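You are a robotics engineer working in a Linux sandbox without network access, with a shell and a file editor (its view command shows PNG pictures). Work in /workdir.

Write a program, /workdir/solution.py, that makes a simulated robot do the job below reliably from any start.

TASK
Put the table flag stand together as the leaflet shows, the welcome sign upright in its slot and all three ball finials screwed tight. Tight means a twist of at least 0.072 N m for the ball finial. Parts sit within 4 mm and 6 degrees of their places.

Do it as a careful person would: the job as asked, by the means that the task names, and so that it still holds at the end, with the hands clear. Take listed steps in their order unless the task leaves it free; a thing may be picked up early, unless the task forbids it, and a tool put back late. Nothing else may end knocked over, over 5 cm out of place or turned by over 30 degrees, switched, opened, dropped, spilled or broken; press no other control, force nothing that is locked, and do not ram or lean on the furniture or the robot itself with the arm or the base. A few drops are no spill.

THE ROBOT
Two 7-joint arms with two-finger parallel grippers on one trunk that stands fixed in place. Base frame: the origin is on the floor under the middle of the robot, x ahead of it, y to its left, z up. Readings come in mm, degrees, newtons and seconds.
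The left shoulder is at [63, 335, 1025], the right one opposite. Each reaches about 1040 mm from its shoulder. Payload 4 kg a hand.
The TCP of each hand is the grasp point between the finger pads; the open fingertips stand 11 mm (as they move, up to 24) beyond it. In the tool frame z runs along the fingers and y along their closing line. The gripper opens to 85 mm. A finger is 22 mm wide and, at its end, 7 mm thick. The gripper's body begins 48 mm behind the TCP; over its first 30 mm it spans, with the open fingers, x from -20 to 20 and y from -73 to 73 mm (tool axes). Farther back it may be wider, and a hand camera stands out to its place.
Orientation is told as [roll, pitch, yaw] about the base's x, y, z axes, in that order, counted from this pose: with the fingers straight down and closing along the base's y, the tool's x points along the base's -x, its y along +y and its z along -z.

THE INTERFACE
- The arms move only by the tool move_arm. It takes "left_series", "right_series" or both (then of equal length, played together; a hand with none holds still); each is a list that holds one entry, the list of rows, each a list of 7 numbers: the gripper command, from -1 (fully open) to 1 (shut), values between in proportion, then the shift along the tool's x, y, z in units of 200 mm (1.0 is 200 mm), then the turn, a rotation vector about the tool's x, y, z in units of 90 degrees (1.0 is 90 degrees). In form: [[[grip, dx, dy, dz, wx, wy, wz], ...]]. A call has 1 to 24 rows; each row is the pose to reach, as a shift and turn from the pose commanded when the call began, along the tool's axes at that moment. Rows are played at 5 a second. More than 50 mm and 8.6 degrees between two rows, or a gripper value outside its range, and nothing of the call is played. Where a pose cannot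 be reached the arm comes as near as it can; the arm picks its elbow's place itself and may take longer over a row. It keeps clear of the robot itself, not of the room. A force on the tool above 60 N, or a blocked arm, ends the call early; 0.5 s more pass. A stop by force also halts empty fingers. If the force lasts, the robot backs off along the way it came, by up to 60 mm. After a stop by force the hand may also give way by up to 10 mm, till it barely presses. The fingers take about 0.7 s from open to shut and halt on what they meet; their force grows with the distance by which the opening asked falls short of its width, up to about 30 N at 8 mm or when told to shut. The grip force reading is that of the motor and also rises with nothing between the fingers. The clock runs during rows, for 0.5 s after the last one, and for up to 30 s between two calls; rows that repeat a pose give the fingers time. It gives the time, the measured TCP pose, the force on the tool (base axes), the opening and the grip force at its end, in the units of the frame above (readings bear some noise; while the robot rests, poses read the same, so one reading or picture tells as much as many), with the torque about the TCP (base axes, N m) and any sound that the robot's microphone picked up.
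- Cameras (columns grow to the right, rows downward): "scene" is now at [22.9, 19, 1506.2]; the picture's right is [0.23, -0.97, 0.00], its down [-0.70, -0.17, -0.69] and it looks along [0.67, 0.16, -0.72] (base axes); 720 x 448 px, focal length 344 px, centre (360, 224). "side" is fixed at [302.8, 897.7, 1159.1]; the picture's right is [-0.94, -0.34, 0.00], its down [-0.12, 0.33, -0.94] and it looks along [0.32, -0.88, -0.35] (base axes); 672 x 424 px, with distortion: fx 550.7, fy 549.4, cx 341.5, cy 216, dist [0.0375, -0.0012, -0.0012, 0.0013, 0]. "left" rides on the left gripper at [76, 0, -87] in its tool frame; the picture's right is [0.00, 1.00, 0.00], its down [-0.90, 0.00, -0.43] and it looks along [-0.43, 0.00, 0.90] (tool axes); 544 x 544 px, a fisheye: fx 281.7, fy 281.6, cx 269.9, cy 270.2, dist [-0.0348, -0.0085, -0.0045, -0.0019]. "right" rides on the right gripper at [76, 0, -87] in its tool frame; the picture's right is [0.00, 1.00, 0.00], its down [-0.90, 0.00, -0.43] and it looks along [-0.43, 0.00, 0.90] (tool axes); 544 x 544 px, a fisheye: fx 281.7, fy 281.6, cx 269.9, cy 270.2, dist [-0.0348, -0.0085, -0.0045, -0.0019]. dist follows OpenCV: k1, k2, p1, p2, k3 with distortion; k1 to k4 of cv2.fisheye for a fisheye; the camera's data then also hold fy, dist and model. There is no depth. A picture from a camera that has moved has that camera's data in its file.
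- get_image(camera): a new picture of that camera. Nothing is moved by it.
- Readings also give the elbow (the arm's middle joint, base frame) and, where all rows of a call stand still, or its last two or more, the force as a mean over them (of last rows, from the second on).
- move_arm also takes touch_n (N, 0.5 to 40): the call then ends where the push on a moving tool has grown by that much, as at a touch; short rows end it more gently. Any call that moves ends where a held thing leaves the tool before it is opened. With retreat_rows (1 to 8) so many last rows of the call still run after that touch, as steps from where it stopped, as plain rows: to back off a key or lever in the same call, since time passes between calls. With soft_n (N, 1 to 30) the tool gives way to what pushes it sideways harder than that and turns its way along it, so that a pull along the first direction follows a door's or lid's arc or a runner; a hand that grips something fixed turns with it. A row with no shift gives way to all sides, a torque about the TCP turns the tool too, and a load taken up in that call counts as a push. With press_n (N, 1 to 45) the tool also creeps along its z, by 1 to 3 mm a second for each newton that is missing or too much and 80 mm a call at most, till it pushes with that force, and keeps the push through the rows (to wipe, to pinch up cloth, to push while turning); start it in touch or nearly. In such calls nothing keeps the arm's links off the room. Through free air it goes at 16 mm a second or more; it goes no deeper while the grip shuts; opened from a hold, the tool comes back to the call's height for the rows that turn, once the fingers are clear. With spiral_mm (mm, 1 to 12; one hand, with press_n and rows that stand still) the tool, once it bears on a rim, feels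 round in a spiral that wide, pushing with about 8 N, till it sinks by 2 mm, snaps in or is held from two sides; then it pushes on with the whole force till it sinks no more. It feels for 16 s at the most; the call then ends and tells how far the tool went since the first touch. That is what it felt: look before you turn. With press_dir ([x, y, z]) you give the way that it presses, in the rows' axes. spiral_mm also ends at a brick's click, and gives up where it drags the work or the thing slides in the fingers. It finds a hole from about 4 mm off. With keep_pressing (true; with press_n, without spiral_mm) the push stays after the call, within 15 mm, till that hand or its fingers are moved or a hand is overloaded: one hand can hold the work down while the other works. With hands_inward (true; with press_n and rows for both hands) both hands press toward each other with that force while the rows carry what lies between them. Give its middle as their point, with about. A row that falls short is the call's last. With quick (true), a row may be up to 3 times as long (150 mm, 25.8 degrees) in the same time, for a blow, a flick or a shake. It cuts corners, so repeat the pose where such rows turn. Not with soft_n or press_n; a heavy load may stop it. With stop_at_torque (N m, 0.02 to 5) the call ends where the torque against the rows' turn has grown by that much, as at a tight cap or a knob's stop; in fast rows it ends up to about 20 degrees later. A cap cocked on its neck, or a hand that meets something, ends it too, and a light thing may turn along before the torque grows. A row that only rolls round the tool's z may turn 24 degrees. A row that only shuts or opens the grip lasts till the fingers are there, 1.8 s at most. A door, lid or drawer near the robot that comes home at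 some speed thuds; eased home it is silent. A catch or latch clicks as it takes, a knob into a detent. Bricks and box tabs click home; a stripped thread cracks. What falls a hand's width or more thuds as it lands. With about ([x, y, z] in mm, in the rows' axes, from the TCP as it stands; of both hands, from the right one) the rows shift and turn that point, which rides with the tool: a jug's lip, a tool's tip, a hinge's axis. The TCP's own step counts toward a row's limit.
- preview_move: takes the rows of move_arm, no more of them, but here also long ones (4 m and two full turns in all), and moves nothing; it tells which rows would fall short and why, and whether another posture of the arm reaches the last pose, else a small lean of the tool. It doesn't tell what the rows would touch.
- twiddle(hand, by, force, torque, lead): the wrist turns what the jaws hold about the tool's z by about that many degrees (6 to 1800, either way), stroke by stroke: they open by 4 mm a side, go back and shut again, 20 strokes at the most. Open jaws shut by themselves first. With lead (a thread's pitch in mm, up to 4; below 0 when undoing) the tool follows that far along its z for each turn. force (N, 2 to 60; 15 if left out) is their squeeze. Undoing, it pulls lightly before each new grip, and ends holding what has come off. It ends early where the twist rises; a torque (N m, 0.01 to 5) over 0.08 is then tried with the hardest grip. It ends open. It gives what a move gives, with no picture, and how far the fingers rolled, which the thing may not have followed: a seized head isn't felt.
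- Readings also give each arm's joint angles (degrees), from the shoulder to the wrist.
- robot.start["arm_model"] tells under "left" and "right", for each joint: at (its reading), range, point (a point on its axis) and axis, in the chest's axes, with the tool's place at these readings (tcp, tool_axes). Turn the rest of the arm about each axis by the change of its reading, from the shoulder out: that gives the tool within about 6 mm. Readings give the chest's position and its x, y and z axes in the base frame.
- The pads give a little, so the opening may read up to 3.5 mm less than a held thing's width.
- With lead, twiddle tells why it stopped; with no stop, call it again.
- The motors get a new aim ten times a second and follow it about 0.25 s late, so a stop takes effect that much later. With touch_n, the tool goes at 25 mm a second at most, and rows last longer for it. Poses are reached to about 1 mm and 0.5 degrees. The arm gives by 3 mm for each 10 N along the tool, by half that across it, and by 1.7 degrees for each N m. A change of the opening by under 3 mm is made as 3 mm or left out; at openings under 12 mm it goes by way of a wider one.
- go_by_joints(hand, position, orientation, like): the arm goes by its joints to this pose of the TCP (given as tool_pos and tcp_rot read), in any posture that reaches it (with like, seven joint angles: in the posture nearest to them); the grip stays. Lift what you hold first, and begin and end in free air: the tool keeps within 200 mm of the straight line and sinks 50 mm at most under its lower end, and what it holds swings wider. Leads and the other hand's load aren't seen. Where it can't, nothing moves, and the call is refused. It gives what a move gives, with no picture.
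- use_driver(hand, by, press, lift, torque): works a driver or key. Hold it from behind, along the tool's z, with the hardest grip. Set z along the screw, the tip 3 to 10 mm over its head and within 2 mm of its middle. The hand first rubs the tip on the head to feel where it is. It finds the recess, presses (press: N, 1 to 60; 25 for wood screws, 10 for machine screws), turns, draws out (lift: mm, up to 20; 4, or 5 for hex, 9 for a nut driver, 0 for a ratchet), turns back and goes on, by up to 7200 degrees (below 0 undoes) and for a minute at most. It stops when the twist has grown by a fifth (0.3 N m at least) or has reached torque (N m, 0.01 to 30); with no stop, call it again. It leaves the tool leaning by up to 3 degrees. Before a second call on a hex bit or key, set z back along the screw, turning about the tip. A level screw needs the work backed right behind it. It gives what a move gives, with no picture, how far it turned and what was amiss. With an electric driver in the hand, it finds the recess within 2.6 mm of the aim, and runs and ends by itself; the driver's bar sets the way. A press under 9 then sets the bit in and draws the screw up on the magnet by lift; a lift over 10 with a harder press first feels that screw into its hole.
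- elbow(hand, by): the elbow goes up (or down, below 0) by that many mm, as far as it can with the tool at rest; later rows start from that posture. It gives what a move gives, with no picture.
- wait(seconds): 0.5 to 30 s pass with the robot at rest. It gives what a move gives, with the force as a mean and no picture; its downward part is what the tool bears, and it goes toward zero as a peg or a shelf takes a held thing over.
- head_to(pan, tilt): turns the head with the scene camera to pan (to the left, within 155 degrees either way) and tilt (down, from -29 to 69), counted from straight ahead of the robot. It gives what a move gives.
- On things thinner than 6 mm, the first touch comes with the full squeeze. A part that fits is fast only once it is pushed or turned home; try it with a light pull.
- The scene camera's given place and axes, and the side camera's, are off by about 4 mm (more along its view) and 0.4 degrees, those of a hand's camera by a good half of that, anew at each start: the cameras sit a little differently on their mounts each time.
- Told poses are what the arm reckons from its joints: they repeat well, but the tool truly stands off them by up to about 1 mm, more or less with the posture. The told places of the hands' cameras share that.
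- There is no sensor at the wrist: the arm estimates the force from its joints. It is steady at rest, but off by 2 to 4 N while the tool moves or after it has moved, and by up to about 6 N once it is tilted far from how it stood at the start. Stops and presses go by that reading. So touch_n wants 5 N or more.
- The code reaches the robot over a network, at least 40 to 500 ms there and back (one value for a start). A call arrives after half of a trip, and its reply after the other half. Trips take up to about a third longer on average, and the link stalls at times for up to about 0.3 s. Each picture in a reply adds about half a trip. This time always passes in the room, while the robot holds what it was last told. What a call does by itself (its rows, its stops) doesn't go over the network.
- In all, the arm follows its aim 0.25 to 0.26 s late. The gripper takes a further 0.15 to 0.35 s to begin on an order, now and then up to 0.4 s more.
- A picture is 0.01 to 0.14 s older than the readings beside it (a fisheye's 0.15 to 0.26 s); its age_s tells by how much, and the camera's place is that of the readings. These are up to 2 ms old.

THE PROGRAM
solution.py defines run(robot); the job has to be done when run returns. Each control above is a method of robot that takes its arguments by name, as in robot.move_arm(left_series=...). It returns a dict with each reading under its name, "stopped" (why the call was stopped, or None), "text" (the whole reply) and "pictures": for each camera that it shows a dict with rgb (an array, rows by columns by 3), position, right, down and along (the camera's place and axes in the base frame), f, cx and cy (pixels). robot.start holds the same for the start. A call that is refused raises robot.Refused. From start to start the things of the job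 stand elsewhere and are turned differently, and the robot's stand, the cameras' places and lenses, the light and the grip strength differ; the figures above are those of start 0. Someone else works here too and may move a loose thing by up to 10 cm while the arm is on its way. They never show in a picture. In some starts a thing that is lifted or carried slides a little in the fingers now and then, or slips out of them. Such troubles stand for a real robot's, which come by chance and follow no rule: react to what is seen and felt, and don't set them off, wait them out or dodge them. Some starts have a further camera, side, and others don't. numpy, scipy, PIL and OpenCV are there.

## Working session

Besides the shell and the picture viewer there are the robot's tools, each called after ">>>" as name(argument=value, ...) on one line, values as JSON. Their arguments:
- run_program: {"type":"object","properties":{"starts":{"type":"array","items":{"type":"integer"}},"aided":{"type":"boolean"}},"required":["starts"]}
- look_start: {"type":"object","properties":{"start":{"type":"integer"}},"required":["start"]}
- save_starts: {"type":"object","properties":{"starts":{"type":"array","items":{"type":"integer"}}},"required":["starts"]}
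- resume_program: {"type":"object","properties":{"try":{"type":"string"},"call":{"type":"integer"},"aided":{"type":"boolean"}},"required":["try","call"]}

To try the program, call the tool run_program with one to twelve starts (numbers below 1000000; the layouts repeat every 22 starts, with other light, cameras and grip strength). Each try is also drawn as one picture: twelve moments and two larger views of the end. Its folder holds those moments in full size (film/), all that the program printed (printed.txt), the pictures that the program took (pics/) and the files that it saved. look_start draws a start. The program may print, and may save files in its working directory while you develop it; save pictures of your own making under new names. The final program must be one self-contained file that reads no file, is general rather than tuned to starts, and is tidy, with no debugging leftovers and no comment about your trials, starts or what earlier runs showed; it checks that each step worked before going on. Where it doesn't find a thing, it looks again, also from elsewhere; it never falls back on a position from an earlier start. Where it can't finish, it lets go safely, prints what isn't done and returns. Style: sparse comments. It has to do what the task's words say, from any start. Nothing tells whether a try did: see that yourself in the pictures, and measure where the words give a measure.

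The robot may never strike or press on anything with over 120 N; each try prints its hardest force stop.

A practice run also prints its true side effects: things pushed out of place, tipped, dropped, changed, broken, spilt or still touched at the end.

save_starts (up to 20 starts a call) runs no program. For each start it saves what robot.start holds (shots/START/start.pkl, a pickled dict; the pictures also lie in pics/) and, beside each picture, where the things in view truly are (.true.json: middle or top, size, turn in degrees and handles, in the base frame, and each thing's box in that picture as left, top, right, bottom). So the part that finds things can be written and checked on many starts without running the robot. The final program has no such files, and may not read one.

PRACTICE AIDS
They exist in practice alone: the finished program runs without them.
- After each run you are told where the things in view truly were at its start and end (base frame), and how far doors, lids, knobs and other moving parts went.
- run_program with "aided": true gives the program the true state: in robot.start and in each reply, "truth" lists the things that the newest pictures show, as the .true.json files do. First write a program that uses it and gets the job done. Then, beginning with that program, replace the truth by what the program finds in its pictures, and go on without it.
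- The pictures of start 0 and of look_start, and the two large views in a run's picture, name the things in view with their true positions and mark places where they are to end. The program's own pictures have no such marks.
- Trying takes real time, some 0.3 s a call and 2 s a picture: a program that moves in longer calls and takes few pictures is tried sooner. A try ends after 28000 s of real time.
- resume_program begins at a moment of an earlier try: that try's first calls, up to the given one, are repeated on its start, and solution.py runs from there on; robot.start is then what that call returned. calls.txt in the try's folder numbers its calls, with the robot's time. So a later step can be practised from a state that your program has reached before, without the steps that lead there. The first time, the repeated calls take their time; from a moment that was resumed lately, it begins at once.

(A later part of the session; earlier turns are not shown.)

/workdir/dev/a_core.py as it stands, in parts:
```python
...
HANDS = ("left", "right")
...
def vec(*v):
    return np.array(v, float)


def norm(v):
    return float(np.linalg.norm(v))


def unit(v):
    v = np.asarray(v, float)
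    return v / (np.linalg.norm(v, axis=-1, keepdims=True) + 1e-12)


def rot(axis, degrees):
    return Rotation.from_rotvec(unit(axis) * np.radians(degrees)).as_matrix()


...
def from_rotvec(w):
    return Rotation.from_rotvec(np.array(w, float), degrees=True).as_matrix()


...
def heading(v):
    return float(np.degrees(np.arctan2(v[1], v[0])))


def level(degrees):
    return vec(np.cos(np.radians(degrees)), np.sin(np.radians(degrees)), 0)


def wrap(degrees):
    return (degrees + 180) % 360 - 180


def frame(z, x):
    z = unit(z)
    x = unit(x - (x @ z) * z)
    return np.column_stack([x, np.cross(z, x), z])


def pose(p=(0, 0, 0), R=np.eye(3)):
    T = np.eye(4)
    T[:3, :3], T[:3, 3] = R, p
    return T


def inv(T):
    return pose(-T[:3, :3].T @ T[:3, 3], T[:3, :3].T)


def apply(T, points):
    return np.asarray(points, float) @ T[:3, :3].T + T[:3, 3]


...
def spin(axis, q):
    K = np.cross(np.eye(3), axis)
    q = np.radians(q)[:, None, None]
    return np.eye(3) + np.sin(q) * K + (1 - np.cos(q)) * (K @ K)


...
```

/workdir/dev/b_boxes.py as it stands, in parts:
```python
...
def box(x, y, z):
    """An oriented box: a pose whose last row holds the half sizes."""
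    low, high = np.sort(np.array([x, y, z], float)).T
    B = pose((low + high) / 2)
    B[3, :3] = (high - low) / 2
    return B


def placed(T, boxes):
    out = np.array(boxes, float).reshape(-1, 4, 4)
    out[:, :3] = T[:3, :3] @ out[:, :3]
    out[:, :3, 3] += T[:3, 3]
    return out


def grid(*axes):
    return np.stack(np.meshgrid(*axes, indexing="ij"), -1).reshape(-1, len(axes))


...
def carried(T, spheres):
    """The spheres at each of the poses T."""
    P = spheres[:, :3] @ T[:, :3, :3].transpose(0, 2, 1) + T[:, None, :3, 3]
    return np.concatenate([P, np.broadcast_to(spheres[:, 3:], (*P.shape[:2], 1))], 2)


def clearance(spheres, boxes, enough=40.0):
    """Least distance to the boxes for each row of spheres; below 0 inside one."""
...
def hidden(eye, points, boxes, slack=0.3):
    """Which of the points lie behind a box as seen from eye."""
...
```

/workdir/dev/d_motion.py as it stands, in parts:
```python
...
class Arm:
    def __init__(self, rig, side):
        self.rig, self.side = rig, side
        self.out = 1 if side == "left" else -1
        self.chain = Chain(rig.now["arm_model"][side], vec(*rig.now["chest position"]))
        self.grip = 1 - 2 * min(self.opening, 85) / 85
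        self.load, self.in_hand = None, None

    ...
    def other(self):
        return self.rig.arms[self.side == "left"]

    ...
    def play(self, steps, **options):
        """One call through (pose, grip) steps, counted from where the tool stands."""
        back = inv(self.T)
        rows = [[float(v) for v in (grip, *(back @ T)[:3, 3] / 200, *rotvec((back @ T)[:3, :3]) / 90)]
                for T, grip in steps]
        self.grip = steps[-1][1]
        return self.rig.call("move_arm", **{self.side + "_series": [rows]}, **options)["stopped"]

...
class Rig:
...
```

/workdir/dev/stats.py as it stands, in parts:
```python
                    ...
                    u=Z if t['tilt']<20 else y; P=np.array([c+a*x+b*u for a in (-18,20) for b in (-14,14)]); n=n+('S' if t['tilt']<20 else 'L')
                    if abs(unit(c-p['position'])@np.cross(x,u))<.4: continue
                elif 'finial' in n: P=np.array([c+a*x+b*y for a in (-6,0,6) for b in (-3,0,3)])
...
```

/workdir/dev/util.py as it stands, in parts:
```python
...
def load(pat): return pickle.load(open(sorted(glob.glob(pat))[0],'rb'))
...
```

```bash
cd /workdir && cat > dev/b_shapes.py <<'EOF'


# ------------------------------------------------------------------ shapes

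TABLE = 740.0


def block(x, y, z):
    return grid(x, y, z).astype(float)


def drum(radius, z, x=0.0, y=0.0):
    ring = radius * np.array([level(a) for a in range(0, 360, 12)])
    return np.vstack([ring + (x, y, height) for height in z])


def ball(radius, z):
    return np.vstack([drum(radius * np.cos(a), [z + radius * np.sin(a)]) for a in np.linspace(-1.5, 1.5, 17)])


def diamond(half_x, half_z, y):
    return vec((-half_x, 0, 0), (0, 0, half_z), (half_x, 0, 0), (0, 0, -half_z)) + (36, y, 0)


class Shape:
    """Convex solids and flat marks for the edge fit, coloured probes for the search.

    rests lists the ways it can stand or lie, as (axes, height of the origin over the table);
    play is how far it may be off such a rest, in mm and degrees.
    """

    def __init__(self, solids, probes=(), rests=(), marks=(), play=(0.5, 0.1)):
        self.solids, self.marks, self.rests, self.play = solids, marks, rests, play
        self.boxes = np.array([box(*zip(V.min(0), V.max(0))) for _, V in solids])
        self.probes = probes
        corners = np.vstack([V for _, V in solids])
        self.middle = (corners.min(0) + corners.max(0)) / 2


UPRIGHT = np.eye(3)
HOLES = [vec(x, 14.5, 30) for x in (-90, 0, 90)]
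SLOT = vec(0, -24, 17)
BASE = Shape(
    [("white", block((-120, 120), (-37.5, 37.5), (0, 7))), ("white", block((-120, 120), (-9.5, 37.5), (7, 30))),
     ("brass", block((-53, 53), (-29, -19), (7, 17)))],
    [("white", grid((-112, -60, -30, 30, 60, 112), (-3, 31), (30,))), ("white", grid((-110, -75, 75, 110), (-31,), (7,))),
     ("-white", np.vstack([grid((-135, 135), (-25, 0, 25), (15,)), grid((-100, 0, 100), (-50, 55), (15,))])),
     ("brass", grid((-40, 0, 40), (-28, -20), (16,)))],
    [(UPRIGHT, 0)], [("dark", drum(5.25, [30.0], *hole[:2])) for hole in HOLES])
SIGN = Shape(
    [("blue", block((-50, 50), (-2, 2), (0, 36)))],
    [("blue", np.vstack([grid(np.linspace(-46, 46, 7), (0,), (10, 32)), grid((-47, 47), (0,), (21,))])),
     ("-blue", np.vstack([grid((-57, 57), (0,), (12, 30)), grid((-35, 0, 35), (0,), (46,))]))],
    [(UPRIGHT, 8), (rot(X, 90), 2)], play=(1, 1))
FINIAL = Shape(
    [("brass", drum(6.5, (0, 9))), ("brass", drum(8.2, (9, 14))), ("brass", ball(9, 21))],
    [("brass", np.vstack([grid((0,), (-4, 4), (2, 8)), grid((0,), (-6.5, 0, 6.5), (13, 21)), [(0, 0, 27)]])),
     ("-brass", np.vstack([grid((0,), (-10, 10), (1, 5)), grid((0,), (-13, 13), (21,)), grid((0,), (0,), (-6, 35))]))],
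    [(rot(Y, 88), 8)], play=(0.7, 3))


def mast_shape(extra):
    steps = [(5, 0, 21), (9, 21, 24), (6, 24, 74 + extra), (3.5, 74 + extra, 128 + extra), (2.5, 128 + extra, 137 + extra)]
    return Shape([("brass", drum(r, z)) for r, *z in steps],
                 [("brass", grid((0,), (0,), np.linspace(24, 130 + extra, 14))),
                  ("-brass", grid((0,), (0,), (150 + extra, 160 + extra, 170 + extra)))],
                 [(UPRIGHT, 7), (rot(Y, 94), 10)], play=(1, 1.5))


def flag_shape(colour, mark):
    halves = [np.array([(x, y, s * z) for x, z in ((6, 0), (66, 0), (78, 27.5), (6, 27.5)) for y in (-0.6, 0.6)])
              for s in (1, -1)]
    cloth = np.vstack([grid((0, 14, 58), (0,), (-22, 0, 22)), grid((36, 70), (0,), (-23, 23)),
                       grid((0,), (-5, 5), (-22, 22))])
    around = np.vstack([grid((-13,), (0,), (-15, 15)), grid((15, 65), (0,), (-35, 35)), [(76, 0, 0)]])
    return Shape([(colour, drum(7, (-27.5, 27.5)))] + [(colour, half) for half in halves],
                 [(mark if colour == "white" else colour, diamond(10.5, 12, 0) if colour == "white" else cloth),
                  (colour if colour == "white" else mark, cloth if colour == "white" else diamond(10.5, 12, 0)),
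                  ("-" + colour, around)],
                 [(UPRIGHT, 27.5), (UPRIGHT, 41.5), (rot(Y, 4.7) @ rot(X, 90), 7), (rot(X, 90), 17)],
                 [(c, diamond(*size, y)) for c, size in ((mark, (14.5, 16.5)), ("-" + mark, (7, 8)))
                  for y in (-0.65, 0.65)], play=(5, 10))


def holder_shape(x, y, height, pegs=()):
    inside = np.vstack([grid((5 - x, x - 5), np.linspace(5 - y, y - 5, 5), (height,)),
                        grid(np.linspace(5 - x, x - 5, 5)[1:-1], (5 - y, y - 5), (height,))])
    outside = inside + 13 * np.sign(inside) * (np.abs(inside) == (x - 5, y - 5, -1))
    return Shape([("board", block((-x, x), (-y, y), (0, height)))] + [("peg", peg) for peg in pegs],
                 [("board", inside), ("-board", outside)], [(UPRIGHT, 0)])


SHORT_MAST, TALL_MAST = mast_shape(0), mast_shape(35)
FLAGS = {"pink": flag_shape("pink", "white"), "red": flag_shape("red", "white"), "white": flag_shape("white", "blue")}
SIGN_HOLDER, MAST_HOLDER = holder_shape(60, 18, 16), holder_shape(35, 100, 28)
FLAG_HOLDER = holder_shape(52.5, 100, 14, [drum(3, (14, 42), -35, y) for y in (-70, 0, 70)])


class Part:
    def __init__(self, name, shape, T=None):
        self.name, self.shape, self.T = name, shape, T

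    @property
    def boxes(self):
        return placed(self.T, self.shape.boxes)

    @property
    def middle(self):
        return apply(self.T, self.shape.middle)
EOF
cat > dev/c_vision.py <<'EOF'


# ------------------------------------------------------------------ vision

AREA = vec((470, -400), (900, 620))
# log(red / green) and log(green / blue), counted from those of the table's wood
HUES = {"wood": (0.01, 0.05), "white": (-0.14, -0.18), "brass": (0.15, 0.58), "red": (0.75, -0.06),
        "pink": (0.28, -0.33), "blue": (-0.46, -0.5)}


def ramp(v, low, high):
    return np.clip((v - low) / (high - low), 0, 1)


def in_area(P):
    return ((P[..., :2] > AREA[0]) & (P[..., :2] < AREA[1])).all(-1)


class Picture:
    def __init__(self, data, tool, blockers):
        self.tool, self.blockers, self.told = tool, blockers, vec(*data["position"])
        self.eye, self.axes = self.told, np.column_stack([data[k] for k in ("right", "down", "along")])
        self.f, self.centre, self.dist = data["f"], vec(data["cx"], data["cy"]), data["dist"]
        self.rgb = cv2.GaussianBlur(np.float32(data["rgb"]), (0, 0), 0.7)
        r, g, b = np.log(self.rgb + 6).transpose(2, 0, 1)
        self.tones = np.dstack([r - g, g - b, g])
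        self.pixels = grid(np.arange(2, self.rgb.shape[0], 4), np.arange(2, self.rgb.shape[1], 4))[:, ::-1]
        self.rays = self.ray(self.pixels)
        free = ~hidden(self.eye, self.eye + 2000 * self.rays, blockers)
        free &= np.linalg.norm(self.pixels - self.centre, axis=1) < 1.02 * self.f
        self.open = free
        self.free = np.kron(free.reshape(self.rgb.shape[0] // 4, -1), np.ones((4, 4), bool))
        self.free[[0, -1]] = self.free[:, [0, -1]] = False

    def bend(self, theta):
        return theta * (1 + theta ** 2 * np.polyval(self.dist[::-1], theta ** 2))

    def project(self, P):
        d = (P - self.eye) @ self.axes
        r = np.hypot(d[..., 0], d[..., 1]) + 1e-9
        theta = np.minimum(np.arctan2(r, d[..., 2]), 1.4)
        return self.centre + d[..., :2] * (self.f * self.bend(theta) / r)[..., None]

    def ray(self, uv):
        d = (uv - self.centre) / self.f
        angles = np.linspace(0, 1.4, 100)
        theta = np.interp(np.linalg.norm(d, axis=1), self.bend(angles), angles)[:, None]
        return np.hstack([unit(d) * np.sin(theta), np.cos(theta)]) @ self.axes.T

    def at_height(self, rays, z):
        return self.eye + rays * ((z - self.eye[2]) / np.minimum(rays[:, 2], -1e-3))[:, None]

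    def index(self, uv):
        u, v = np.moveaxis(np.clip(np.rint(uv), 0, vec(*self.free.shape[::-1]) - 1).astype(int), -1, 0)
        return v, u

    def table_tones(self):
        tones = self.tones[self.index(self.pixels[self.open & in_area(self.at_height(self.rays, TABLE))])]
        return tones[np.linalg.norm(tones[:, :2] - np.median(tones[:, :2], 0), axis=1) < 0.08]

    def develop(self, wood, lens_offset):
        self.eye = self.told + self.tool[:3, :3] @ lens_offset
        a, b, light = (self.tones - np.float32(wood)).transpose(2, 0, 1)
        distance = np.array([np.hypot(a - hue[0], b - hue[1]) for hue in HUES.values()])
        weight = np.exp((distance.min(0) - distance) / 0.07)
        maps = dict(zip(HUES, weight / weight.sum(0)))
        maps["white"] *= ramp(light, -0.9, -0.45)
        maps["dark"] = ramp(-light, 0.25, 0.85)
        maps["board"] = cv2.GaussianBlur(maps["wood"] * ramp(light + 3 * b, -0.4, 0.8), (0, 0), 1)
        maps["peg"] = ramp(-light, -0.4, 0.6)
        self.maps = maps

    def shade(self, colour, uv, exact=False):
        image = self.maps[colour.lstrip("-")]
        value = sample(image, uv) if exact else image[self.index(uv)]
        return 1 - value if colour[0] == "-" else value


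def sample(image, uv):
    return cv2.remap(image, np.float32(uv), None, cv2.INTER_LINEAR, borderMode=cv2.BORDER_REPLICATE)


def likeness(shape, poses, pictures):
    """How well the colours at the shape's probes suit each of the poses, from 0 to 1."""
    scores = []
    for colour, probes in shape.probes:
        P = carried(poses, np.pad(probes, ((0, 0), (0, 1))))[..., :3]
        total, count = 0, 0.3
        for picture in pictures:
            uv = picture.project(P)
            free = picture.free[picture.index(uv)]
            total, count = total + free * picture.shade(colour, uv), count + free
        scores.append((total / count).mean(1))
    return scores[0] ** 0.8 * np.prod(np.add(scores[1:], 0.15) / 1.15, 0) ** 0.7


def scatter(shape, poses, sigma, rng):
    """The poses, shaken about the shape's middle by sigma (x, y, z, and turns about them)."""
    noise = rng.normal(0, sigma, (len(poses), 6))
    out = poses.copy()
    out[:, :3, :3] = from_rotvec(noise[:, 3:]) @ poses[:, :3, :3]
    out[:, :3, 3] += noise[:, :3] + (poses[:, :3, :3] - out[:, :3, :3]) @ shape.middle
    return out


def guesses(shape, pictures, rng, count):
    """Resting poses that put one of the shape's probes on a pixel of its colour."""
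    colour, probes = shape.probes[0]
    out = [np.empty((0, 4, 4))]
    for picture in pictures:
        rays = picture.rays[picture.open & (picture.shade(colour, picture.pixels) > 0.55)]
        rays = rays[in_area(picture.at_height(rays, TABLE + shape.middle[2] + 10))]
        if not len(rays):
            continue
        n = count // len(pictures)
        T = np.array([pose((0, 0, TABLE + z), R) for R, z in shape.rests])[rng.integers(len(shape.rests), size=n)]
        T[:, :3, :3] = spin(Z, rng.uniform(0, 360, n)) @ T[:, :3, :3]
        T = scatter(shape, T, vec(0, 0, shape.play[0], shape.play[1], shape.play[1], 0) / 2, rng)
        probe = (T[:, :3, :3] @ probes[rng.integers(len(probes), size=n), :, None])[..., 0] + T[:, :3, 3]
        T[:, :3, 3] += picture.at_height(rays[rng.integers(len(rays), size=n)], probe[:, 2]) - probe
        out.append(T)
    return np.concatenate(out)


def distinct(shape, poses, scores, apart, count):
    """Indices of the best poses that differ from each other by more than apart."""
    marks = carried(poses, np.pad(shape.probes[0][1][[0, -1]], ((0, 0), (0, 1)))).reshape(len(poses), 2, 4)
    keep, left = [], np.argsort(-scores)
    while len(left) and len(keep) < count:
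        keep.append(left[0])
        left = left[np.linalg.norm(marks[left] - marks[left[0]], axis=2).max(1) > apart]
    return keep


def climb(shape, poses, pictures, sigma, rng, count):
    """The count best distinct poses, each improved by shrinking random steps."""
    scores = likeness(shape, poses, pictures)
    for scale, keep in zip((1, 0.8, 0.6, 0.45, 0.3, 0.2, 0.12), (10, 8, 6, 4, 3, 2, 2)):
        best = distinct(shape, poses, scores, 10, keep * count)
        poses = np.repeat(poses[best], 240 // keep, 0)
        poses = scatter(shape, poses, scale * sigma * (np.arange(len(poses)) % (240 // keep) > 0)[:, None], rng)
        scores = likeness(shape, poses, pictures).reshape(len(best), -1)
        poses, scores = poses[scores.argmax(1) + scores.shape[1] * np.arange(len(best))], scores.max(1)
    return poses[distinct(shape, poses, scores, 10, count)]


def outline(shape, eye, spacing):
    """The shape's visible edges as (colour, points, tangents, outward normals) in its own frame."""
    pieces, cones, out = [*shape.solids, *shape.marks], [], []
    for _, V in pieces:
        W = (V - eye) @ frame(V.mean(0) - eye, vec(0.6, 0.5, 0.4))
        ring = V[cv2.convexHull(np.float32(100 * W[:, :2] / np.maximum(W[:, 2:], 1)), returnPoints=False).ravel()]
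        edge = np.roll(ring, -1, 0) - ring
        cones.append((ring, edge, np.cross(edge, unit(ring - eye))))
    for i, ((colour, _), (ring, edge, normal)) in enumerate(zip(pieces, cones)):
        length = np.linalg.norm(normal, axis=1) + 1e-9
        ends = np.cumsum(length)
        at = np.arange(spacing / 2, ends[-1], spacing)
        k = np.searchsorted(ends, at)
        P, N = ring[k] + edge[k] * (1 - (ends[k] - at) / length[k])[:, None], unit(normal[k])
        keep = ~hidden(eye, P, shape.boxes[[c != colour or i >= len(shape.solids) for c, _ in shape.solids]])
        for j, (c, _) in enumerate(shape.solids):
            if c == colour and j != i:
                keep &= ((P + 0.5 * N - eye) @ cones[j][2].T > 0).any(1)
        if keep.any():
            out.append((colour, P[keep], unit(edge[k][keep]), N[keep]))
    return out


def edges(picture, part, blockers, reach):
    """Rows of (point, pixels per mm across the edge, pixels to the edge found, its strength)."""
    eye = apply(inv(part.T), picture.eye)
    steps = np.arange(-reach - 2, reach + 2.01, 0.5)
    rows = [np.empty((0, 8))]
    for colour, P, T, N in outline(part.shape, eye, 3.5 * norm(eye - part.shape.middle) / picture.f):
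        P, T, N = apply(part.T, P), T @ part.T[:3, :3].T, N @ part.T[:3, :3].T
        uv = picture.project(P)
        seen = picture.free[picture.index(uv)] & ~hidden(picture.eye, P, blockers) & (P[:, 2] > TABLE - 3)
        if not seen.any():
            continue
        P, T, N, uv = P[seen], T[seen], N[seen], uv[seen]
        across = unit((picture.project(P + 0.1 * T) - uv) @ [[0, 1], [-1, 0]])
        gain = 10 * ((picture.project(P + 0.1 * N) - uv) * across).sum(1, keepdims=True)
        line = uv[:, None] + steps[:, None] * (across * np.sign(gain))[:, None]
        rgb, shade = sample(picture.rgb, line), picture.shade(colour, line, True)
        contrast = np.linalg.norm(rgb[:, 2:-4] - rgb[:, 4:-2], axis=2) / (rgb.mean((1, 2))[:, None] + 30)
        response = np.sqrt(contrast) * np.clip(0.2 + shade[:, :-6] - shade[:, 6:], 0, 1)
        k = 1 + (response[:, 1:-1] / (1 + (steps[4:-4] / (1.5 * reach)) ** 2)).argmax(1)
        before, peak, after = (response[np.arange(len(P)), k + d] for d in (-1, 0, 1))
        offset = steps[k + 3] + 0.25 * np.clip((after - before) / (2 * peak - before - after + 1e-6), -1, 1)
        strength = np.minimum(peak / 0.3, 1) * (peak >= np.maximum(before, after))
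        rows.append(np.column_stack([P, N * np.abs(gain), offset, strength]))
    return np.vstack(rows)


def fit(parts, priors, pictures, scenery, reaches=(9, 6, 4, 3, 2, 2), camera_play=0.7):
    """Fits the parts' poses to the edges; a prior is (frame, sigma along and about its axes).

    Returns, for each part and picture, how many edge points were in view and how well they matched.
    """
    starts, n = [part.T for part in parts], 6 * len(parts)
    sigma = np.concatenate([s for _, s in priors] + [[camera_play] * 3 * len(pictures)]) + 1e-3
    x, eyes = np.zeros(len(sigma)), [picture.eye for picture in pictures]
    for reach in reaches:
        found, J = [], []
        for i, (part, (F, _)) in enumerate(zip(parts, priors)):
            others = [scenery] + [other.boxes for other in parts if other is not part]
            for j, picture in enumerate(pictures):
                rows = edges(picture, part, np.concatenate(others + [picture.blockers]), reach)
                lever = rows[:, :3] - apply(F, x[6 * i:6 * i + 3])
                A = np.zeros((len(rows), len(x)))
                A[:, 6 * i:6 * i + 3] = rows[:, 3:6] @ F[:3, :3]
                A[:, 6 * i + 3:6 * i + 6] = np.radians(np.cross(lever, rows[:, 3:6]) @ F[:3, :3])
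                A[:, n + 3 * j:n + 3 * j + 3] = -rows[:, 3:6]
                found.append(rows[:, 6:])
                J.append(A)
        J, (offset, strength) = np.vstack(J), np.vstack(found).T
        step = np.zeros(len(x))
        for scale in np.geomspace(reach, reach / 3, 5):
            weight = strength ** 2 / (1 + ((offset - J @ step) / scale) ** 2) ** 2 / 1.5 ** 2
            step = np.linalg.solve((J.T * weight) @ J + np.diag(sigma ** -2), J.T @ (weight * offset) - x / sigma ** 2)
        x += step
        for i, (part, (F, _)) in enumerate(zip(parts, priors)):
            part.T = F @ pose(x[6 * i:6 * i + 3], from_rotvec(x[6 * i + 3:6 * i + 6])) @ inv(F) @ starts[i]
        for j, picture in enumerate(pictures):
            picture.eye = eyes[j] + x[n + 3 * j:n + 3 * j + 3]
    for picture, eye in zip(pictures, eyes):
        picture.eye = eye
    match = np.split(strength / (1 + (offset - J @ step) ** 4), np.cumsum([len(f) for f in found])[:-1])
    shape = (len(parts), len(pictures))
    return np.reshape([len(m) for m in match], shape), np.reshape([m.sum() for m in match], shape)


def resting(part, slack=1.0):
    lift, tilt = part.shape.play
    return pose(part.middle), vec(10, 10, lift * slack, tilt * slack, tilt * slack, 15)


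def search(shape, pictures, scenery, rng, count=1, slack=1.0):
    """Where such parts rest on the table, as (quality, pose), the best first."""
    lift, tilt = np.multiply(shape.play, slack)
    poses = guesses(shape, pictures, rng, 8000)
    inside = carried(poses, np.pad(shape.middle[None], ((0, 0), (0, 1))))
    poses = poses[in_area(inside[:, 0]) & (clearance(inside, scenery, 5.0) > 0)]
    found = []
    if len(poses):
        for T in climb(shape, poses, pictures, vec(6, 6, lift, tilt, tilt, 12), rng, 2 + 2 * count):
            part = Part("", shape, T)
            near = sorted(pictures, key=lambda p: norm(p.eye - part.middle))[:5]
            seen, matched = fit([part], [resting(part, slack)], near, scenery, (5, 3, 2, 2))
            quality = matched.sum() / (seen.sum() + 15) * likeness(shape, part.T[None], pictures)[0]
            found.append((np.sqrt(quality), part))
    best = []
    for quality, part in sorted(found, key=lambda f: -f[0]):
        if all(norm(part.middle - apply(T, shape.middle)) > 15 for _, T in best):
            best.append((quality, part.T))
    return best
EOF
cat > dev/lib.py <<'EOF'
import sys,glob,pickle,time,os
for f in ('a_core','b_boxes','b_shapes','c_vision','d_motion'):
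    exec(compile(open(f'/workdir/dev/{f}.py').read(),f'/workdir/dev/{f}.py','exec'))
np.set_printoptions(precision=2,suppress=True,linewidth=170)
START=pickle.load(open('/workdir/shots/0/start.pkl','rb'))
class FakeRobot:
    def __init__(s,now): s.start=dict(now); s.start.setdefault('arm_model',START['arm_model'])
def load_pic(f):
    d=pickle.load(open(f,'rb')); rig=Rig(FakeRobot(d['now'])); a=rig.arms[d['side']=='right']
    p=Picture(d['pic'],a.T,np.concatenate([a.boxes(),a.other.boxes()])); p.side=d['side']; p.name=f; p.opening=a.opening; p.truth=d['truth']; p.raw=d['pic']['rgb']
    return p
def load_run(D,pat='survey',offsets=None):
    ps=[load_pic(f) for f in sorted(glob.glob(D+f'/snap*{pat}*.pkl'))]
    sv=ps if pat=='survey' else [p for p in ps if 'survey' in p.name] or load_run(D)
    for s in HANDS:
        wood=np.median(np.vstack([p.table_tones() for p in sv if p.side==s]),0)
        for p in ps:
            if p.side==s: p.wood=wood; p.develop(wood,np.zeros(3) if offsets is None else offsets[s])
    return ps
RUNS=['/workdir/runs/019_start0']+sorted(glob.glob('/workdir/runs/020_*'))
def draw(p,parts,scale=2,crop=None,scenery=np.empty((0,4,4)),gamma=.8):
    im=cv2.resize(np.uint8(255*(p.raw[...,::-1]/255.)**gamma),None,fx=scale,fy=scale,interpolation=cv2.INTER_CUBIC)
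    for part in parts:
        r=edges(p,part,np.concatenate([scenery,p.blockers]+[o.boxes for o in parts if o is not part]),2)
        for uv,s,o in zip(p.project(r[:,:3]),r[:,7],r[:,6]):
            cv2.circle(im,tuple(np.int32(((uv+.5)*scale-.5)*16)),12,(0,255,0) if s>.5 and abs(o)<1 else (255,0,255),-1,cv2.LINE_AA,4)
    if crop:
        c,h=crop; uv=np.int32(np.clip(p.project(c),h,544-h)*scale); h=int(h*scale); im=im[uv[1]-h:uv[1]+h,uv[0]-h:uv[0]+h]
    return im
def tile(ims,cols,out='/tmp/m.png'):
    h=max(i.shape[0] for i in ims);w=max(i.shape[1] for i in ims)
    o=np.zeros((h*((len(ims)+cols-1)//cols),w*cols,3),np.uint8)
    for k,i in enumerate(ims): o[h*(k//cols):h*(k//cols)+i.shape[0],w*(k%cols):w*(k%cols)+i.shape[1]]=i
    cv2.imwrite(out,o)
EOF
cat > dev/tsearch.py <<'EOF'
from lib import *
for D in RUNS[int(sys.argv[1]):int(sys.argv[2])]:
    ps=load_run(D); tr=ps[-1].truth; rng=np.random.default_rng(0); parts=[]; t0=time.time(); out=[]
    for name,shape,count in (('flag stand base',BASE,1),('welcome sign',SIGN,1),('tall mast',TALL_MAST,1),('short mast',SHORT_MAST,2),('pink flag',FLAGS['pink'],1),('red flag',FLAGS['red'],1),('white flag',FLAGS['white'],1),('ball finial',FINIAL,3),('mast holder',MAST_HOLDER,1),('flag holder',FLAG_HOLDER,1),('sign holder',SIGN_HOLDER,1)):
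        sc=np.concatenate([np.empty((0,4,4))]+[p.boxes for p in parts])
        res=search(shape,ps,sc,rng,count)
        for k,(q,T) in enumerate(res[:count]):
            P=Part(name,shape,T); parts.append(P)
            t=min([t for t in tr if t['name']==name],key=lambda t:norm(P.middle-t['centre']))
            yaw=heading(-T[:3,2] if 'finial' in name else T[:3,0]); dy=wrap(yaw-t['yaw'])
            if 'sign' in name or 'mast h' in name: dy=wrap(2*dy)/2
            if name.endswith('mast'): dy=0
            e=norm(P.middle-t['centre'])
            out.append('%s%s%.2f/%.0f/%.0f'%('!!' if e>5 or abs(dy)>8 else '',''.join(w[0] for w in name.split()),q,e,dy))
        out[-1]+='(%.2f)'%(res[count][0] if len(res)>count else 0)
    print(D[-2:],'%.0fs'%(time.time()-t0),*out)
    pickle.dump([(p.name,p.T) for p in parts],open(D+'/found.pkl','wb'))
EOF
cd dev && python tsearch.py 0 2
```

```text
t0 5s fsb0.43/2/0(0.28) ws0.35/3/-0(0.21) tm0.67/2/0(0.45) sm0.65/2/0 sm0.57/1/0(0.41) pf0.57/1/0(0.23) rf0.62/5/0(0.00) wf0.59/2/0(0.00) bf0.63/2/3 bf0.62/2/-1 bf0.59/2/-2(0.00) !!mh0.34/35/0(0.29) fh0.33/3/0(0.25) !!sh0.34/231/-64(0.23)
26 4s fsb0.46/1/0(0.31) ws0.30/2/-0(0.22) tm0.67/4/0(0.40) sm0.58/4/0 sm0.49/3/0(0.37) pf0.59/3/0(0.23) !!rf0.23/62/-126(0.19) wf0.70/1/0(0.00) bf0.65/2/-0 bf0.59/4/5(0.00) mh0.44/3/0(0.33) fh0.47/1/-0(0.25) !!sh0.38/311/-79(0.30)
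```

```bash
cd /workdir/dev; wc -l *.py; cat a_core.py b_boxes.py b_shapes.py
```

```text
  170 a_core.py
   90 b_boxes.py
  109 b_shapes.py
   39 base0.py
  257 c_vision.py
   44 collect.py
  170 core.py
  165 d_motion.py
   59 exp.py
   18 lay.py
   34 lib.py
   16 mont.py
   37 stats.py
   37 t1.py
   17 tsearch.py
   30 util.py
 1292 total
import numpy as np
import cv2
from scipy import ndimage
from scipy.optimize import least_squares
from scipy.spatial.transform import Rotation

HANDS = ("left", "right")
X, Y, Z = np.eye(3)
DOWN = np.diag([-1.0, 1.0, -1.0])


# ---------------------------------------------------------------- geometry

def vec(*v):
    return np.array(v, float)


def norm(v):
    return float(np.linalg.norm(v))


def unit(v):
    v = np.asarray(v, float)
    return v / (np.linalg.norm(v, axis=-1, keepdims=True) + 1e-12)


def rot(axis, degrees):
    return Rotation.from_rotvec(unit(axis) * np.radians(degrees)).as_matrix()


def rotvec(R):
    return Rotation.from_matrix(R).as_rotvec(degrees=True)


def from_rotvec(w):
    return Rotation.from_rotvec(np.array(w, float), degrees=True).as_matrix()


def angle(a, b):
    return float(np.degrees(np.arccos(np.clip(unit(a) @ unit(b), -1, 1))))


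def heading(v):
    return float(np.degrees(np.arctan2(v[1], v[0])))


def level(degrees):
    return vec(np.cos(np.radians(degrees)), np.sin(np.radians(degrees)), 0)


def wrap(degrees):
    return (degrees + 180) % 360 - 180


def frame(z, x):
    z = unit(z)
    x = unit(x - (x @ z) * z)
    return np.column_stack([x, np.cross(z, x), z])


def pose(p=(0, 0, 0), R=np.eye(3)):
    T = np.eye(4)
    T[:3, :3], T[:3, 3] = R, p
    return T


def inv(T):
    return pose(-T[:3, :3].T @ T[:3, 3], T[:3, :3].T)


def apply(T, points):
    return np.asarray(points, float) @ T[:3, :3].T + T[:3, 3]


def shifted(T, d):
    return pose(T[:3, 3] + d, T[:3, :3])


def turned(T, R, about):
    return pose(about + R @ (T[:3, 3] - about), R @ T[:3, :3])


def blend(A, B, t):
    w = rotvec(A[:3, :3].T @ B[:3, :3])
    return pose(A[:3, 3] + t * (B[:3, 3] - A[:3, 3]), A[:3, :3] @ from_rotvec(t * w))


def gap(A, B):
    return norm(A[:3, 3] - B[:3, 3]), norm(rotvec(A[:3, :3].T @ B[:3, :3]))


def tool_down(camera_heading, lean=0.0, lean_heading=None):
    """Tool axes with the fingers down; a lean swings them toward lean_heading."""
    R = frame(-Z, level(camera_heading))
    way = level(camera_heading if lean_heading is None else lean_heading)
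    return rot(np.cross(way, Z), lean) @ R


# -------------------------------------------------------------- kinematics

def spin(axis, q):
    K = np.cross(np.eye(3), axis)
    q = np.radians(q)[:, None, None]
    return np.eye(3) + np.sin(q) * K + (1 - np.cos(q)) * (K @ K)


class Chain:
    def __init__(self, model, chest):
        P, A = np.array(model["point"], float), unit(model["axis"])
        tcp, axes = np.array(model["tcp"], float), np.array(model["tool_axes"], float)
        for i, q in enumerate(model["at"]):
            R = rot(A[i], -q)
            P[i + 1:] = (P[i + 1:] - P[i]) @ R.T + P[i]
            A[i + 1:] = A[i + 1:] @ R.T
            tcp, axes = R @ (tcp - P[i]) + P[i], axes @ R.T
        self.points, self.axes = P + chest, np.round(A)
        self.tcp, self.tool = tcp + chest, np.round(axes.T)
        self.low, self.high = np.array(model["range"], float).T
        self.sign = self.axes.sum(1)
        self.shoulder = vec(*self.points[0, :2], self.points[1, 2])
        self.upper, self.fore, self.hand = np.diff([*self.points[1::2, 2], self.tcp[2]])

    def forward(self, q):
        n = len(q)
        R, p = np.tile(np.eye(3), (n, 1, 1)), np.tile(self.points[0], (n, 1))
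        joints, axes = np.empty((n, 7, 3)), np.empty((n, 7, 3))
        for i, link in enumerate(np.diff([*self.points, self.tcp], axis=0)):
            joints[:, i], axes[:, i] = p, R @ self.axes[i]
            R = R @ spin(self.axes[i], q[:, i])
            p = p + R @ link
        return p, R @ self.tool, joints, axes

    def refine(self, q, T, rounds=6):
        for i in range(rounds + 1):
            p, R, joints, axes = self.forward(q)
            turn = 0.5 * np.cross(R, T[..., :3, :3], axis=-2).sum(-1)
            err = np.concatenate([T[..., :3, 3] - p, 300 * turn], 1)
            if i < rounds:
                J = np.concatenate([np.cross(axes, p[:, None] - joints), 300 * axes], 2)
                step = J @ np.linalg.solve(J.transpose(0, 2, 1) @ J + 30 * np.eye(6), err[..., None])
                q = np.clip(q + np.clip(np.degrees(step[..., 0]), -15, 15), self.low, self.high)
        return q, np.linalg.norm(err, axis=1)

    def margin(self, q):
        return np.minimum(q - self.low, self.high - q).min(-1)

    def postures(self, T):
        """Joint angles that reach T, over the elbow's swing and both wrist branches."""
        reach = T[:3, 3] - self.hand * T[:3, 2] - self.shoulder
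        d = norm(reach)
        if not 330 < d < self.upper + self.fore - 4:
            return np.empty((0, 7))
        F = frame(reach, Z)
        along = (d * d + self.upper ** 2 - self.fore ** 2) / (2 * d)
        swing = np.radians(np.arange(-100, 101, 10.0))[:, None]
        elbow = along * F[:, 2] + np.sqrt(self.upper ** 2 - along ** 2) * (
            np.cos(swing) * F[:, 0] + np.sin(swing) * F[:, 1])
        q, R = [], np.eye(3)
        for link in (elbow, reach - elbow, np.tile(T[:3, 2], (len(elbow), 1))):
            v = unit((link[:, None] @ R)[:, 0])
            q += [np.degrees(np.arctan2(v[:, 1], v[:, 0])), np.degrees(np.arccos(v[:, 2]))]
            R = R @ spin(Z, q[-2]) @ spin(Y, q[-1])
        x = (T[:3, :3] @ self.tool.T)[:, 0] @ R
        q = np.column_stack(q + [np.degrees(np.arctan2(x[:, 1], x[:, 0]))])
        q = wrap(np.vstack([q, q * [1, 1, 1, 1, 1, -1, 1] + [0, 0, 0, 0, 180, 0, 180]]) * self.sign)
        q = q[self.margin(q) > 0]
        if len(q):
            q, err = self.refine(q, T, 4)
            q = q[(err < 1) & (self.margin(q) > 3)]
        return q


# ------------------------------------------------------------------- boxes

def box(x, y, z):
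    """An oriented box: a pose whose last row holds the half sizes."""
    low, high = np.sort(np.array([x, y, z], float)).T
    B = pose((low + high) / 2)
    B[3, :3] = (high - low) / 2
    return B


def placed(T, boxes):
    out = np.array(boxes, float).reshape(-1, 4, 4)
    out[:, :3] = T[:3, :3] @ out[:, :3]
    out[:, :3, 3] += T[:3, 3]
    return out


def grid(*axes):
    return np.stack(np.meshgrid(*axes, indexing="ij"), -1).reshape(-1, len(axes))


def beads(boxes):
    """Spheres (x, y, z, radius) that fill the boxes."""
    out = [np.empty((0, 4))]
    for B in boxes:
        radius = B[3, :3].min()
        room = B[3, :3] - radius
        counts = np.ceil(2 * room / max(1.3 * radius, 6) - 0.05).astype(int) + 1
        P = apply(B, grid(*[np.linspace(-r, r, n) for r, n in zip(room, counts)]))
        out.append(np.column_stack([P, np.full(len(P), radius)]))
    return np.vstack(out)


def carried(T, spheres):
    """The spheres at each of the poses T."""
    P = spheres[:, :3] @ T[:, :3, :3].transpose(0, 2, 1) + T[:, None, :3, 3]
    return np.concatenate([P, np.broadcast_to(spheres[:, 3:], (*P.shape[:2], 1))], 2)


def clearance(spheres, boxes, enough=40.0):
    """Least distance to the boxes for each row of spheres; below 0 inside one."""
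    S = spheres.reshape(-1, 4)
    least = np.full(len(S), enough)
    for B in boxes:
        reach = np.abs(B[:3, :3]) @ B[3, :3] + enough
        near = np.flatnonzero(np.abs(S[:, 2] - B[2, 3]) < reach[2] + S[:, 3])
        near = near[(np.abs(S[near, :2] - B[:2, 3]) < reach[:2] + S[near, 3:]).all(1)]
        out = np.abs((S[near, :3] - B[:3, 3]) @ B[:3, :3]) - B[3, :3]
        d = np.linalg.norm(np.maximum(out, 0), axis=1) + np.minimum(out.max(1), 0)
        least[near] = np.minimum(least[near], d - S[near, 3])
    return least.reshape(spheres.shape[:2]).min(1, initial=enough)


def hidden(eye, points, boxes, slack=0.3):
    """Which of the points lie behind a box as seen from eye."""
    R, half = boxes[:, :3, :3], boxes[:, None, 3, :3]
    origin = (eye - boxes[:, None, :3, 3]) @ R
    way = (points - eye) @ R + 1e-9
    a, b = (-half - origin) / way, (half - origin) / way
    enter, leave = np.minimum(a, b).max(2), np.maximum(a, b).min(2)
    end = 1 - slack / np.linalg.norm(points - eye, axis=1)
    return ((enter < leave) & (enter > 0) & (enter < end)).any(0)


def fingertip(opening):
    """How far the fingers end beyond the TCP."""
    return np.sqrt(57.15 ** 2 - (opening / 2 - 4.9) ** 2) - 32.05


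def hand_boxes(opening):
    inner, tip = opening / 2, fingertip(opening)
    outer = 63 + 0.13 * opening
    fingers = [((-11, 11), (inner, inner + 7), (tip - 37, tip)),
               ((-11, 11), (inner, inner + 13), (tip - 44, tip - 6)),
               ((-19, 19), (inner + 2, inner + 31), (tip - 68, tip - 42)),
               ((-19, 19), (inner + 8, (inner + 31 + outer) / 2), (tip - 82, tip - 55)),
               ((-19, 19), (25, outer), (-78 - 0.15 * opening, -52))]
    return np.array([box(x, side * np.array(y), z) for x, y, z in fingers for side in (1, -1)] + [
        box((-20, 20), (-42, 42), (-104, -48)), box((-38, 38), (-38, 38), (-225, -98)),
        box((-47, 47), (-47, 47), (-356, -190)), box((-58, -28), (-20, 20), (-121, -81)),
        box((35, 79), (-46, 46), (-170, -134)), box((35, 68), (-6, 6), (-124, -103)),
        box((65, 99), (-16, 16), (-116, -82))])


def hand_beads(opening):
    boxes = hand_boxes(opening)
    corners = [apply(B, grid((-1, 1), (-1, 1), (1,)) * B[3, :3]) for B in boxes[:4]]
    return np.vstack([beads(boxes), np.pad(np.vstack(corners), ((0, 0), (0, 1)))])


# ------------------------------------------------------------------ shapes

TABLE = 740.0


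def block(x, y, z):
    return grid(x, y, z).astype(float)


def drum(radius, z, x=0.0, y=0.0):
    ring = radius * np.array([level(a) for a in range(0, 360, 12)])
    return np.vstack([ring + (x, y, height) for height in z])


def ball(radius, z):
    return np.vstack([drum(radius * np.cos(a), [z + radius * np.sin(a)]) for a in np.linspace(-1.5, 1.5, 17)])


def diamond(half_x, half_z, y):
    return vec((-half_x, 0, 0), (0, 0, half_z), (half_x, 0, 0), (0, 0, -half_z)) + (36, y, 0)


class Shape:
    """Convex solids and flat marks for the edge fit, coloured probes for the search.

    rests lists the ways it can stand or lie, as (axes, height of the origin over the table);
    play is how far it may be off such a rest, in mm and degrees.
    """

    def __init__(self, solids, probes=(), rests=(), marks=(), play=(0.5, 0.1)):
        self.solids, self.marks, self.rests, self.play = solids, marks, rests, play
        self.boxes = np.array([box(*zip(V.min(0), V.max(0))) for _, V in solids])
        self.probes = probes
        corners = np.vstack([V for _, V in solids])
        self.middle = (corners.min(0) + corners.max(0)) / 2


UPRIGHT = np.eye(3)
HOLES = [vec(x, 14.5, 30) for x in (-90, 0, 90)]
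SLOT = vec(0, -24, 17)
BASE = Shape(
    [("white", block((-120, 120), (-37.5, 37.5), (0, 7))), ("white", block((-120, 120), (-9.5, 37.5), (7, 30))),
     ("brass", block((-53, 53), (-29, -19), (7, 17)))],
    [("white", grid((-112, -60, -30, 30, 60, 112), (-3, 31), (30,))), ("white", grid((-110, -75, 75, 110), (-31,), (7,))),
     ("-white", np.vstack([grid((-135, 135), (-25, 0, 25), (15,)), grid((-100, 0, 100), (-50, 55), (15,))])),
     ("brass", grid((-40, 0, 40), (-28, -20), (16,)))],
    [(UPRIGHT, 0)], [("dark", drum(5.25, [30.0], *hole[:2])) for hole in HOLES])
SIGN = Shape(
    [("blue", block((-50, 50), (-2, 2), (0, 36)))],
    [("blue", np.vstack([grid(np.linspace(-46, 46, 7), (0,), (10, 32)), grid((-47, 47), (0,), (21,))])),
     ("-blue", np.vstack([grid((-57, 57), (0,), (12, 30)), grid((-35, 0, 35), (0,), (46,))]))],
    [(UPRIGHT, 8), (rot(X, 90), 2)], play=(1, 1))
FINIAL = Shape(
    [("brass", drum(6.5, (0, 9))), ("brass", drum(8.2, (9, 14))), ("brass", ball(9, 21))],
    [("brass", np.vstack([grid((0,), (-4, 4), (2, 8)), grid((0,), (-6.5, 0, 6.5), (13, 21)), [(0, 0, 27)]])),
     ("-brass", np.vstack([grid((0,), (-10, 10), (1, 5)), grid((0,), (-13, 13), (21,)), grid((0,), (0,), (-6, 35))]))],
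    [(rot(Y, 88), 8)], play=(0.7, 3))


def mast_shape(extra):
    steps = [(5, 0, 21), (9, 21, 24), (6, 24, 74 + extra), (3.5, 74 + extra, 128 + extra), (2.5, 128 + extra, 137 + extra)]
    return Shape([("brass", drum(r, z)) for r, *z in steps],
                 [("brass", grid((0,), (0,), np.linspace(24, 130 + extra, 14))),
                  ("-brass", grid((0,), (0,), (150 + extra, 160 + extra, 170 + extra)))],
                 [(UPRIGHT, 7), (rot(Y, 94), 10)], play=(1, 1.5))


def flag_shape(colour, mark):
    halves = [np.array([(x, y, s * z) for x, z in ((6, 0), (66, 0), (78, 27.5), (6, 27.5)) for y in (-0.6, 0.6)])
              for s in (1, -1)]
    cloth = np.vstack([grid((0, 14, 58), (0,), (-22, 0, 22)), grid((36, 70), (0,), (-23, 23)),
                       grid((0,), (-5, 5), (-22, 22))])
    around = np.vstack([grid((-13,), (0,), (-15, 15)), grid((15, 65), (0,), (-35, 35)), [(76, 0, 0)]])
    return Shape([(colour, drum(7, (-27.5, 27.5)))] + [(colour, half) for half in halves],
                 [(mark if colour == "white" else colour, diamond(10.5, 12, 0) if colour == "white" else cloth),
                  (colour if colour == "white" else mark, cloth if colour == "white" else diamond(10.5, 12, 0)),
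                  ("-" + colour, around)],
                 [(UPRIGHT, 27.5), (UPRIGHT, 41.5), (rot(Y, 4.7) @ rot(X, 90), 7), (rot(X, 90), 17)],
                 [(c, diamond(*size, y)) for c, size in ((mark, (14.5, 16.5)), ("-" + mark, (7, 8)))
                  for y in (-0.65, 0.65)], play=(5, 10))


def holder_shape(x, y, height, pegs=()):
    inside = np.vstack([grid((5 - x, x - 5), np.linspace(5 - y, y - 5, 5), (height,)),
                        grid(np.linspace(5 - x, x - 5, 5)[1:-1], (5 - y, y - 5), (height,))])
    outside = inside + 13 * np.sign(inside) * (np.abs(inside) == (x - 5, y - 5, -1))
    return Shape([("board", block((-x, x), (-y, y), (0, height)))] + [("peg", peg) for peg in pegs],
                 [("board", inside), ("-board", outside)], [(UPRIGHT, 0)])


SHORT_MAST, TALL_MAST = mast_shape(0), mast_shape(35)
FLAGS = {"pink": flag_shape("pink", "white"), "red": flag_shape("red", "white"), "white": flag_shape("white", "blue")}
SIGN_HOLDER, MAST_HOLDER = holder_shape(60, 18, 16), holder_shape(35, 100, 28)
FLAG_HOLDER = holder_shape(52.5, 100, 14, [drum(3, (14, 42), -35, y) for y in (-70, 0, 70)])


class Part:
    def __init__(self, name, shape, T=None):
        self.name, self.shape, self.T = name, shape, T

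    @property
    def boxes(self):
        return placed(self.T, self.shape.boxes)

    @property
    def middle(self):
        return apply(self.T, self.shape.middle)
```

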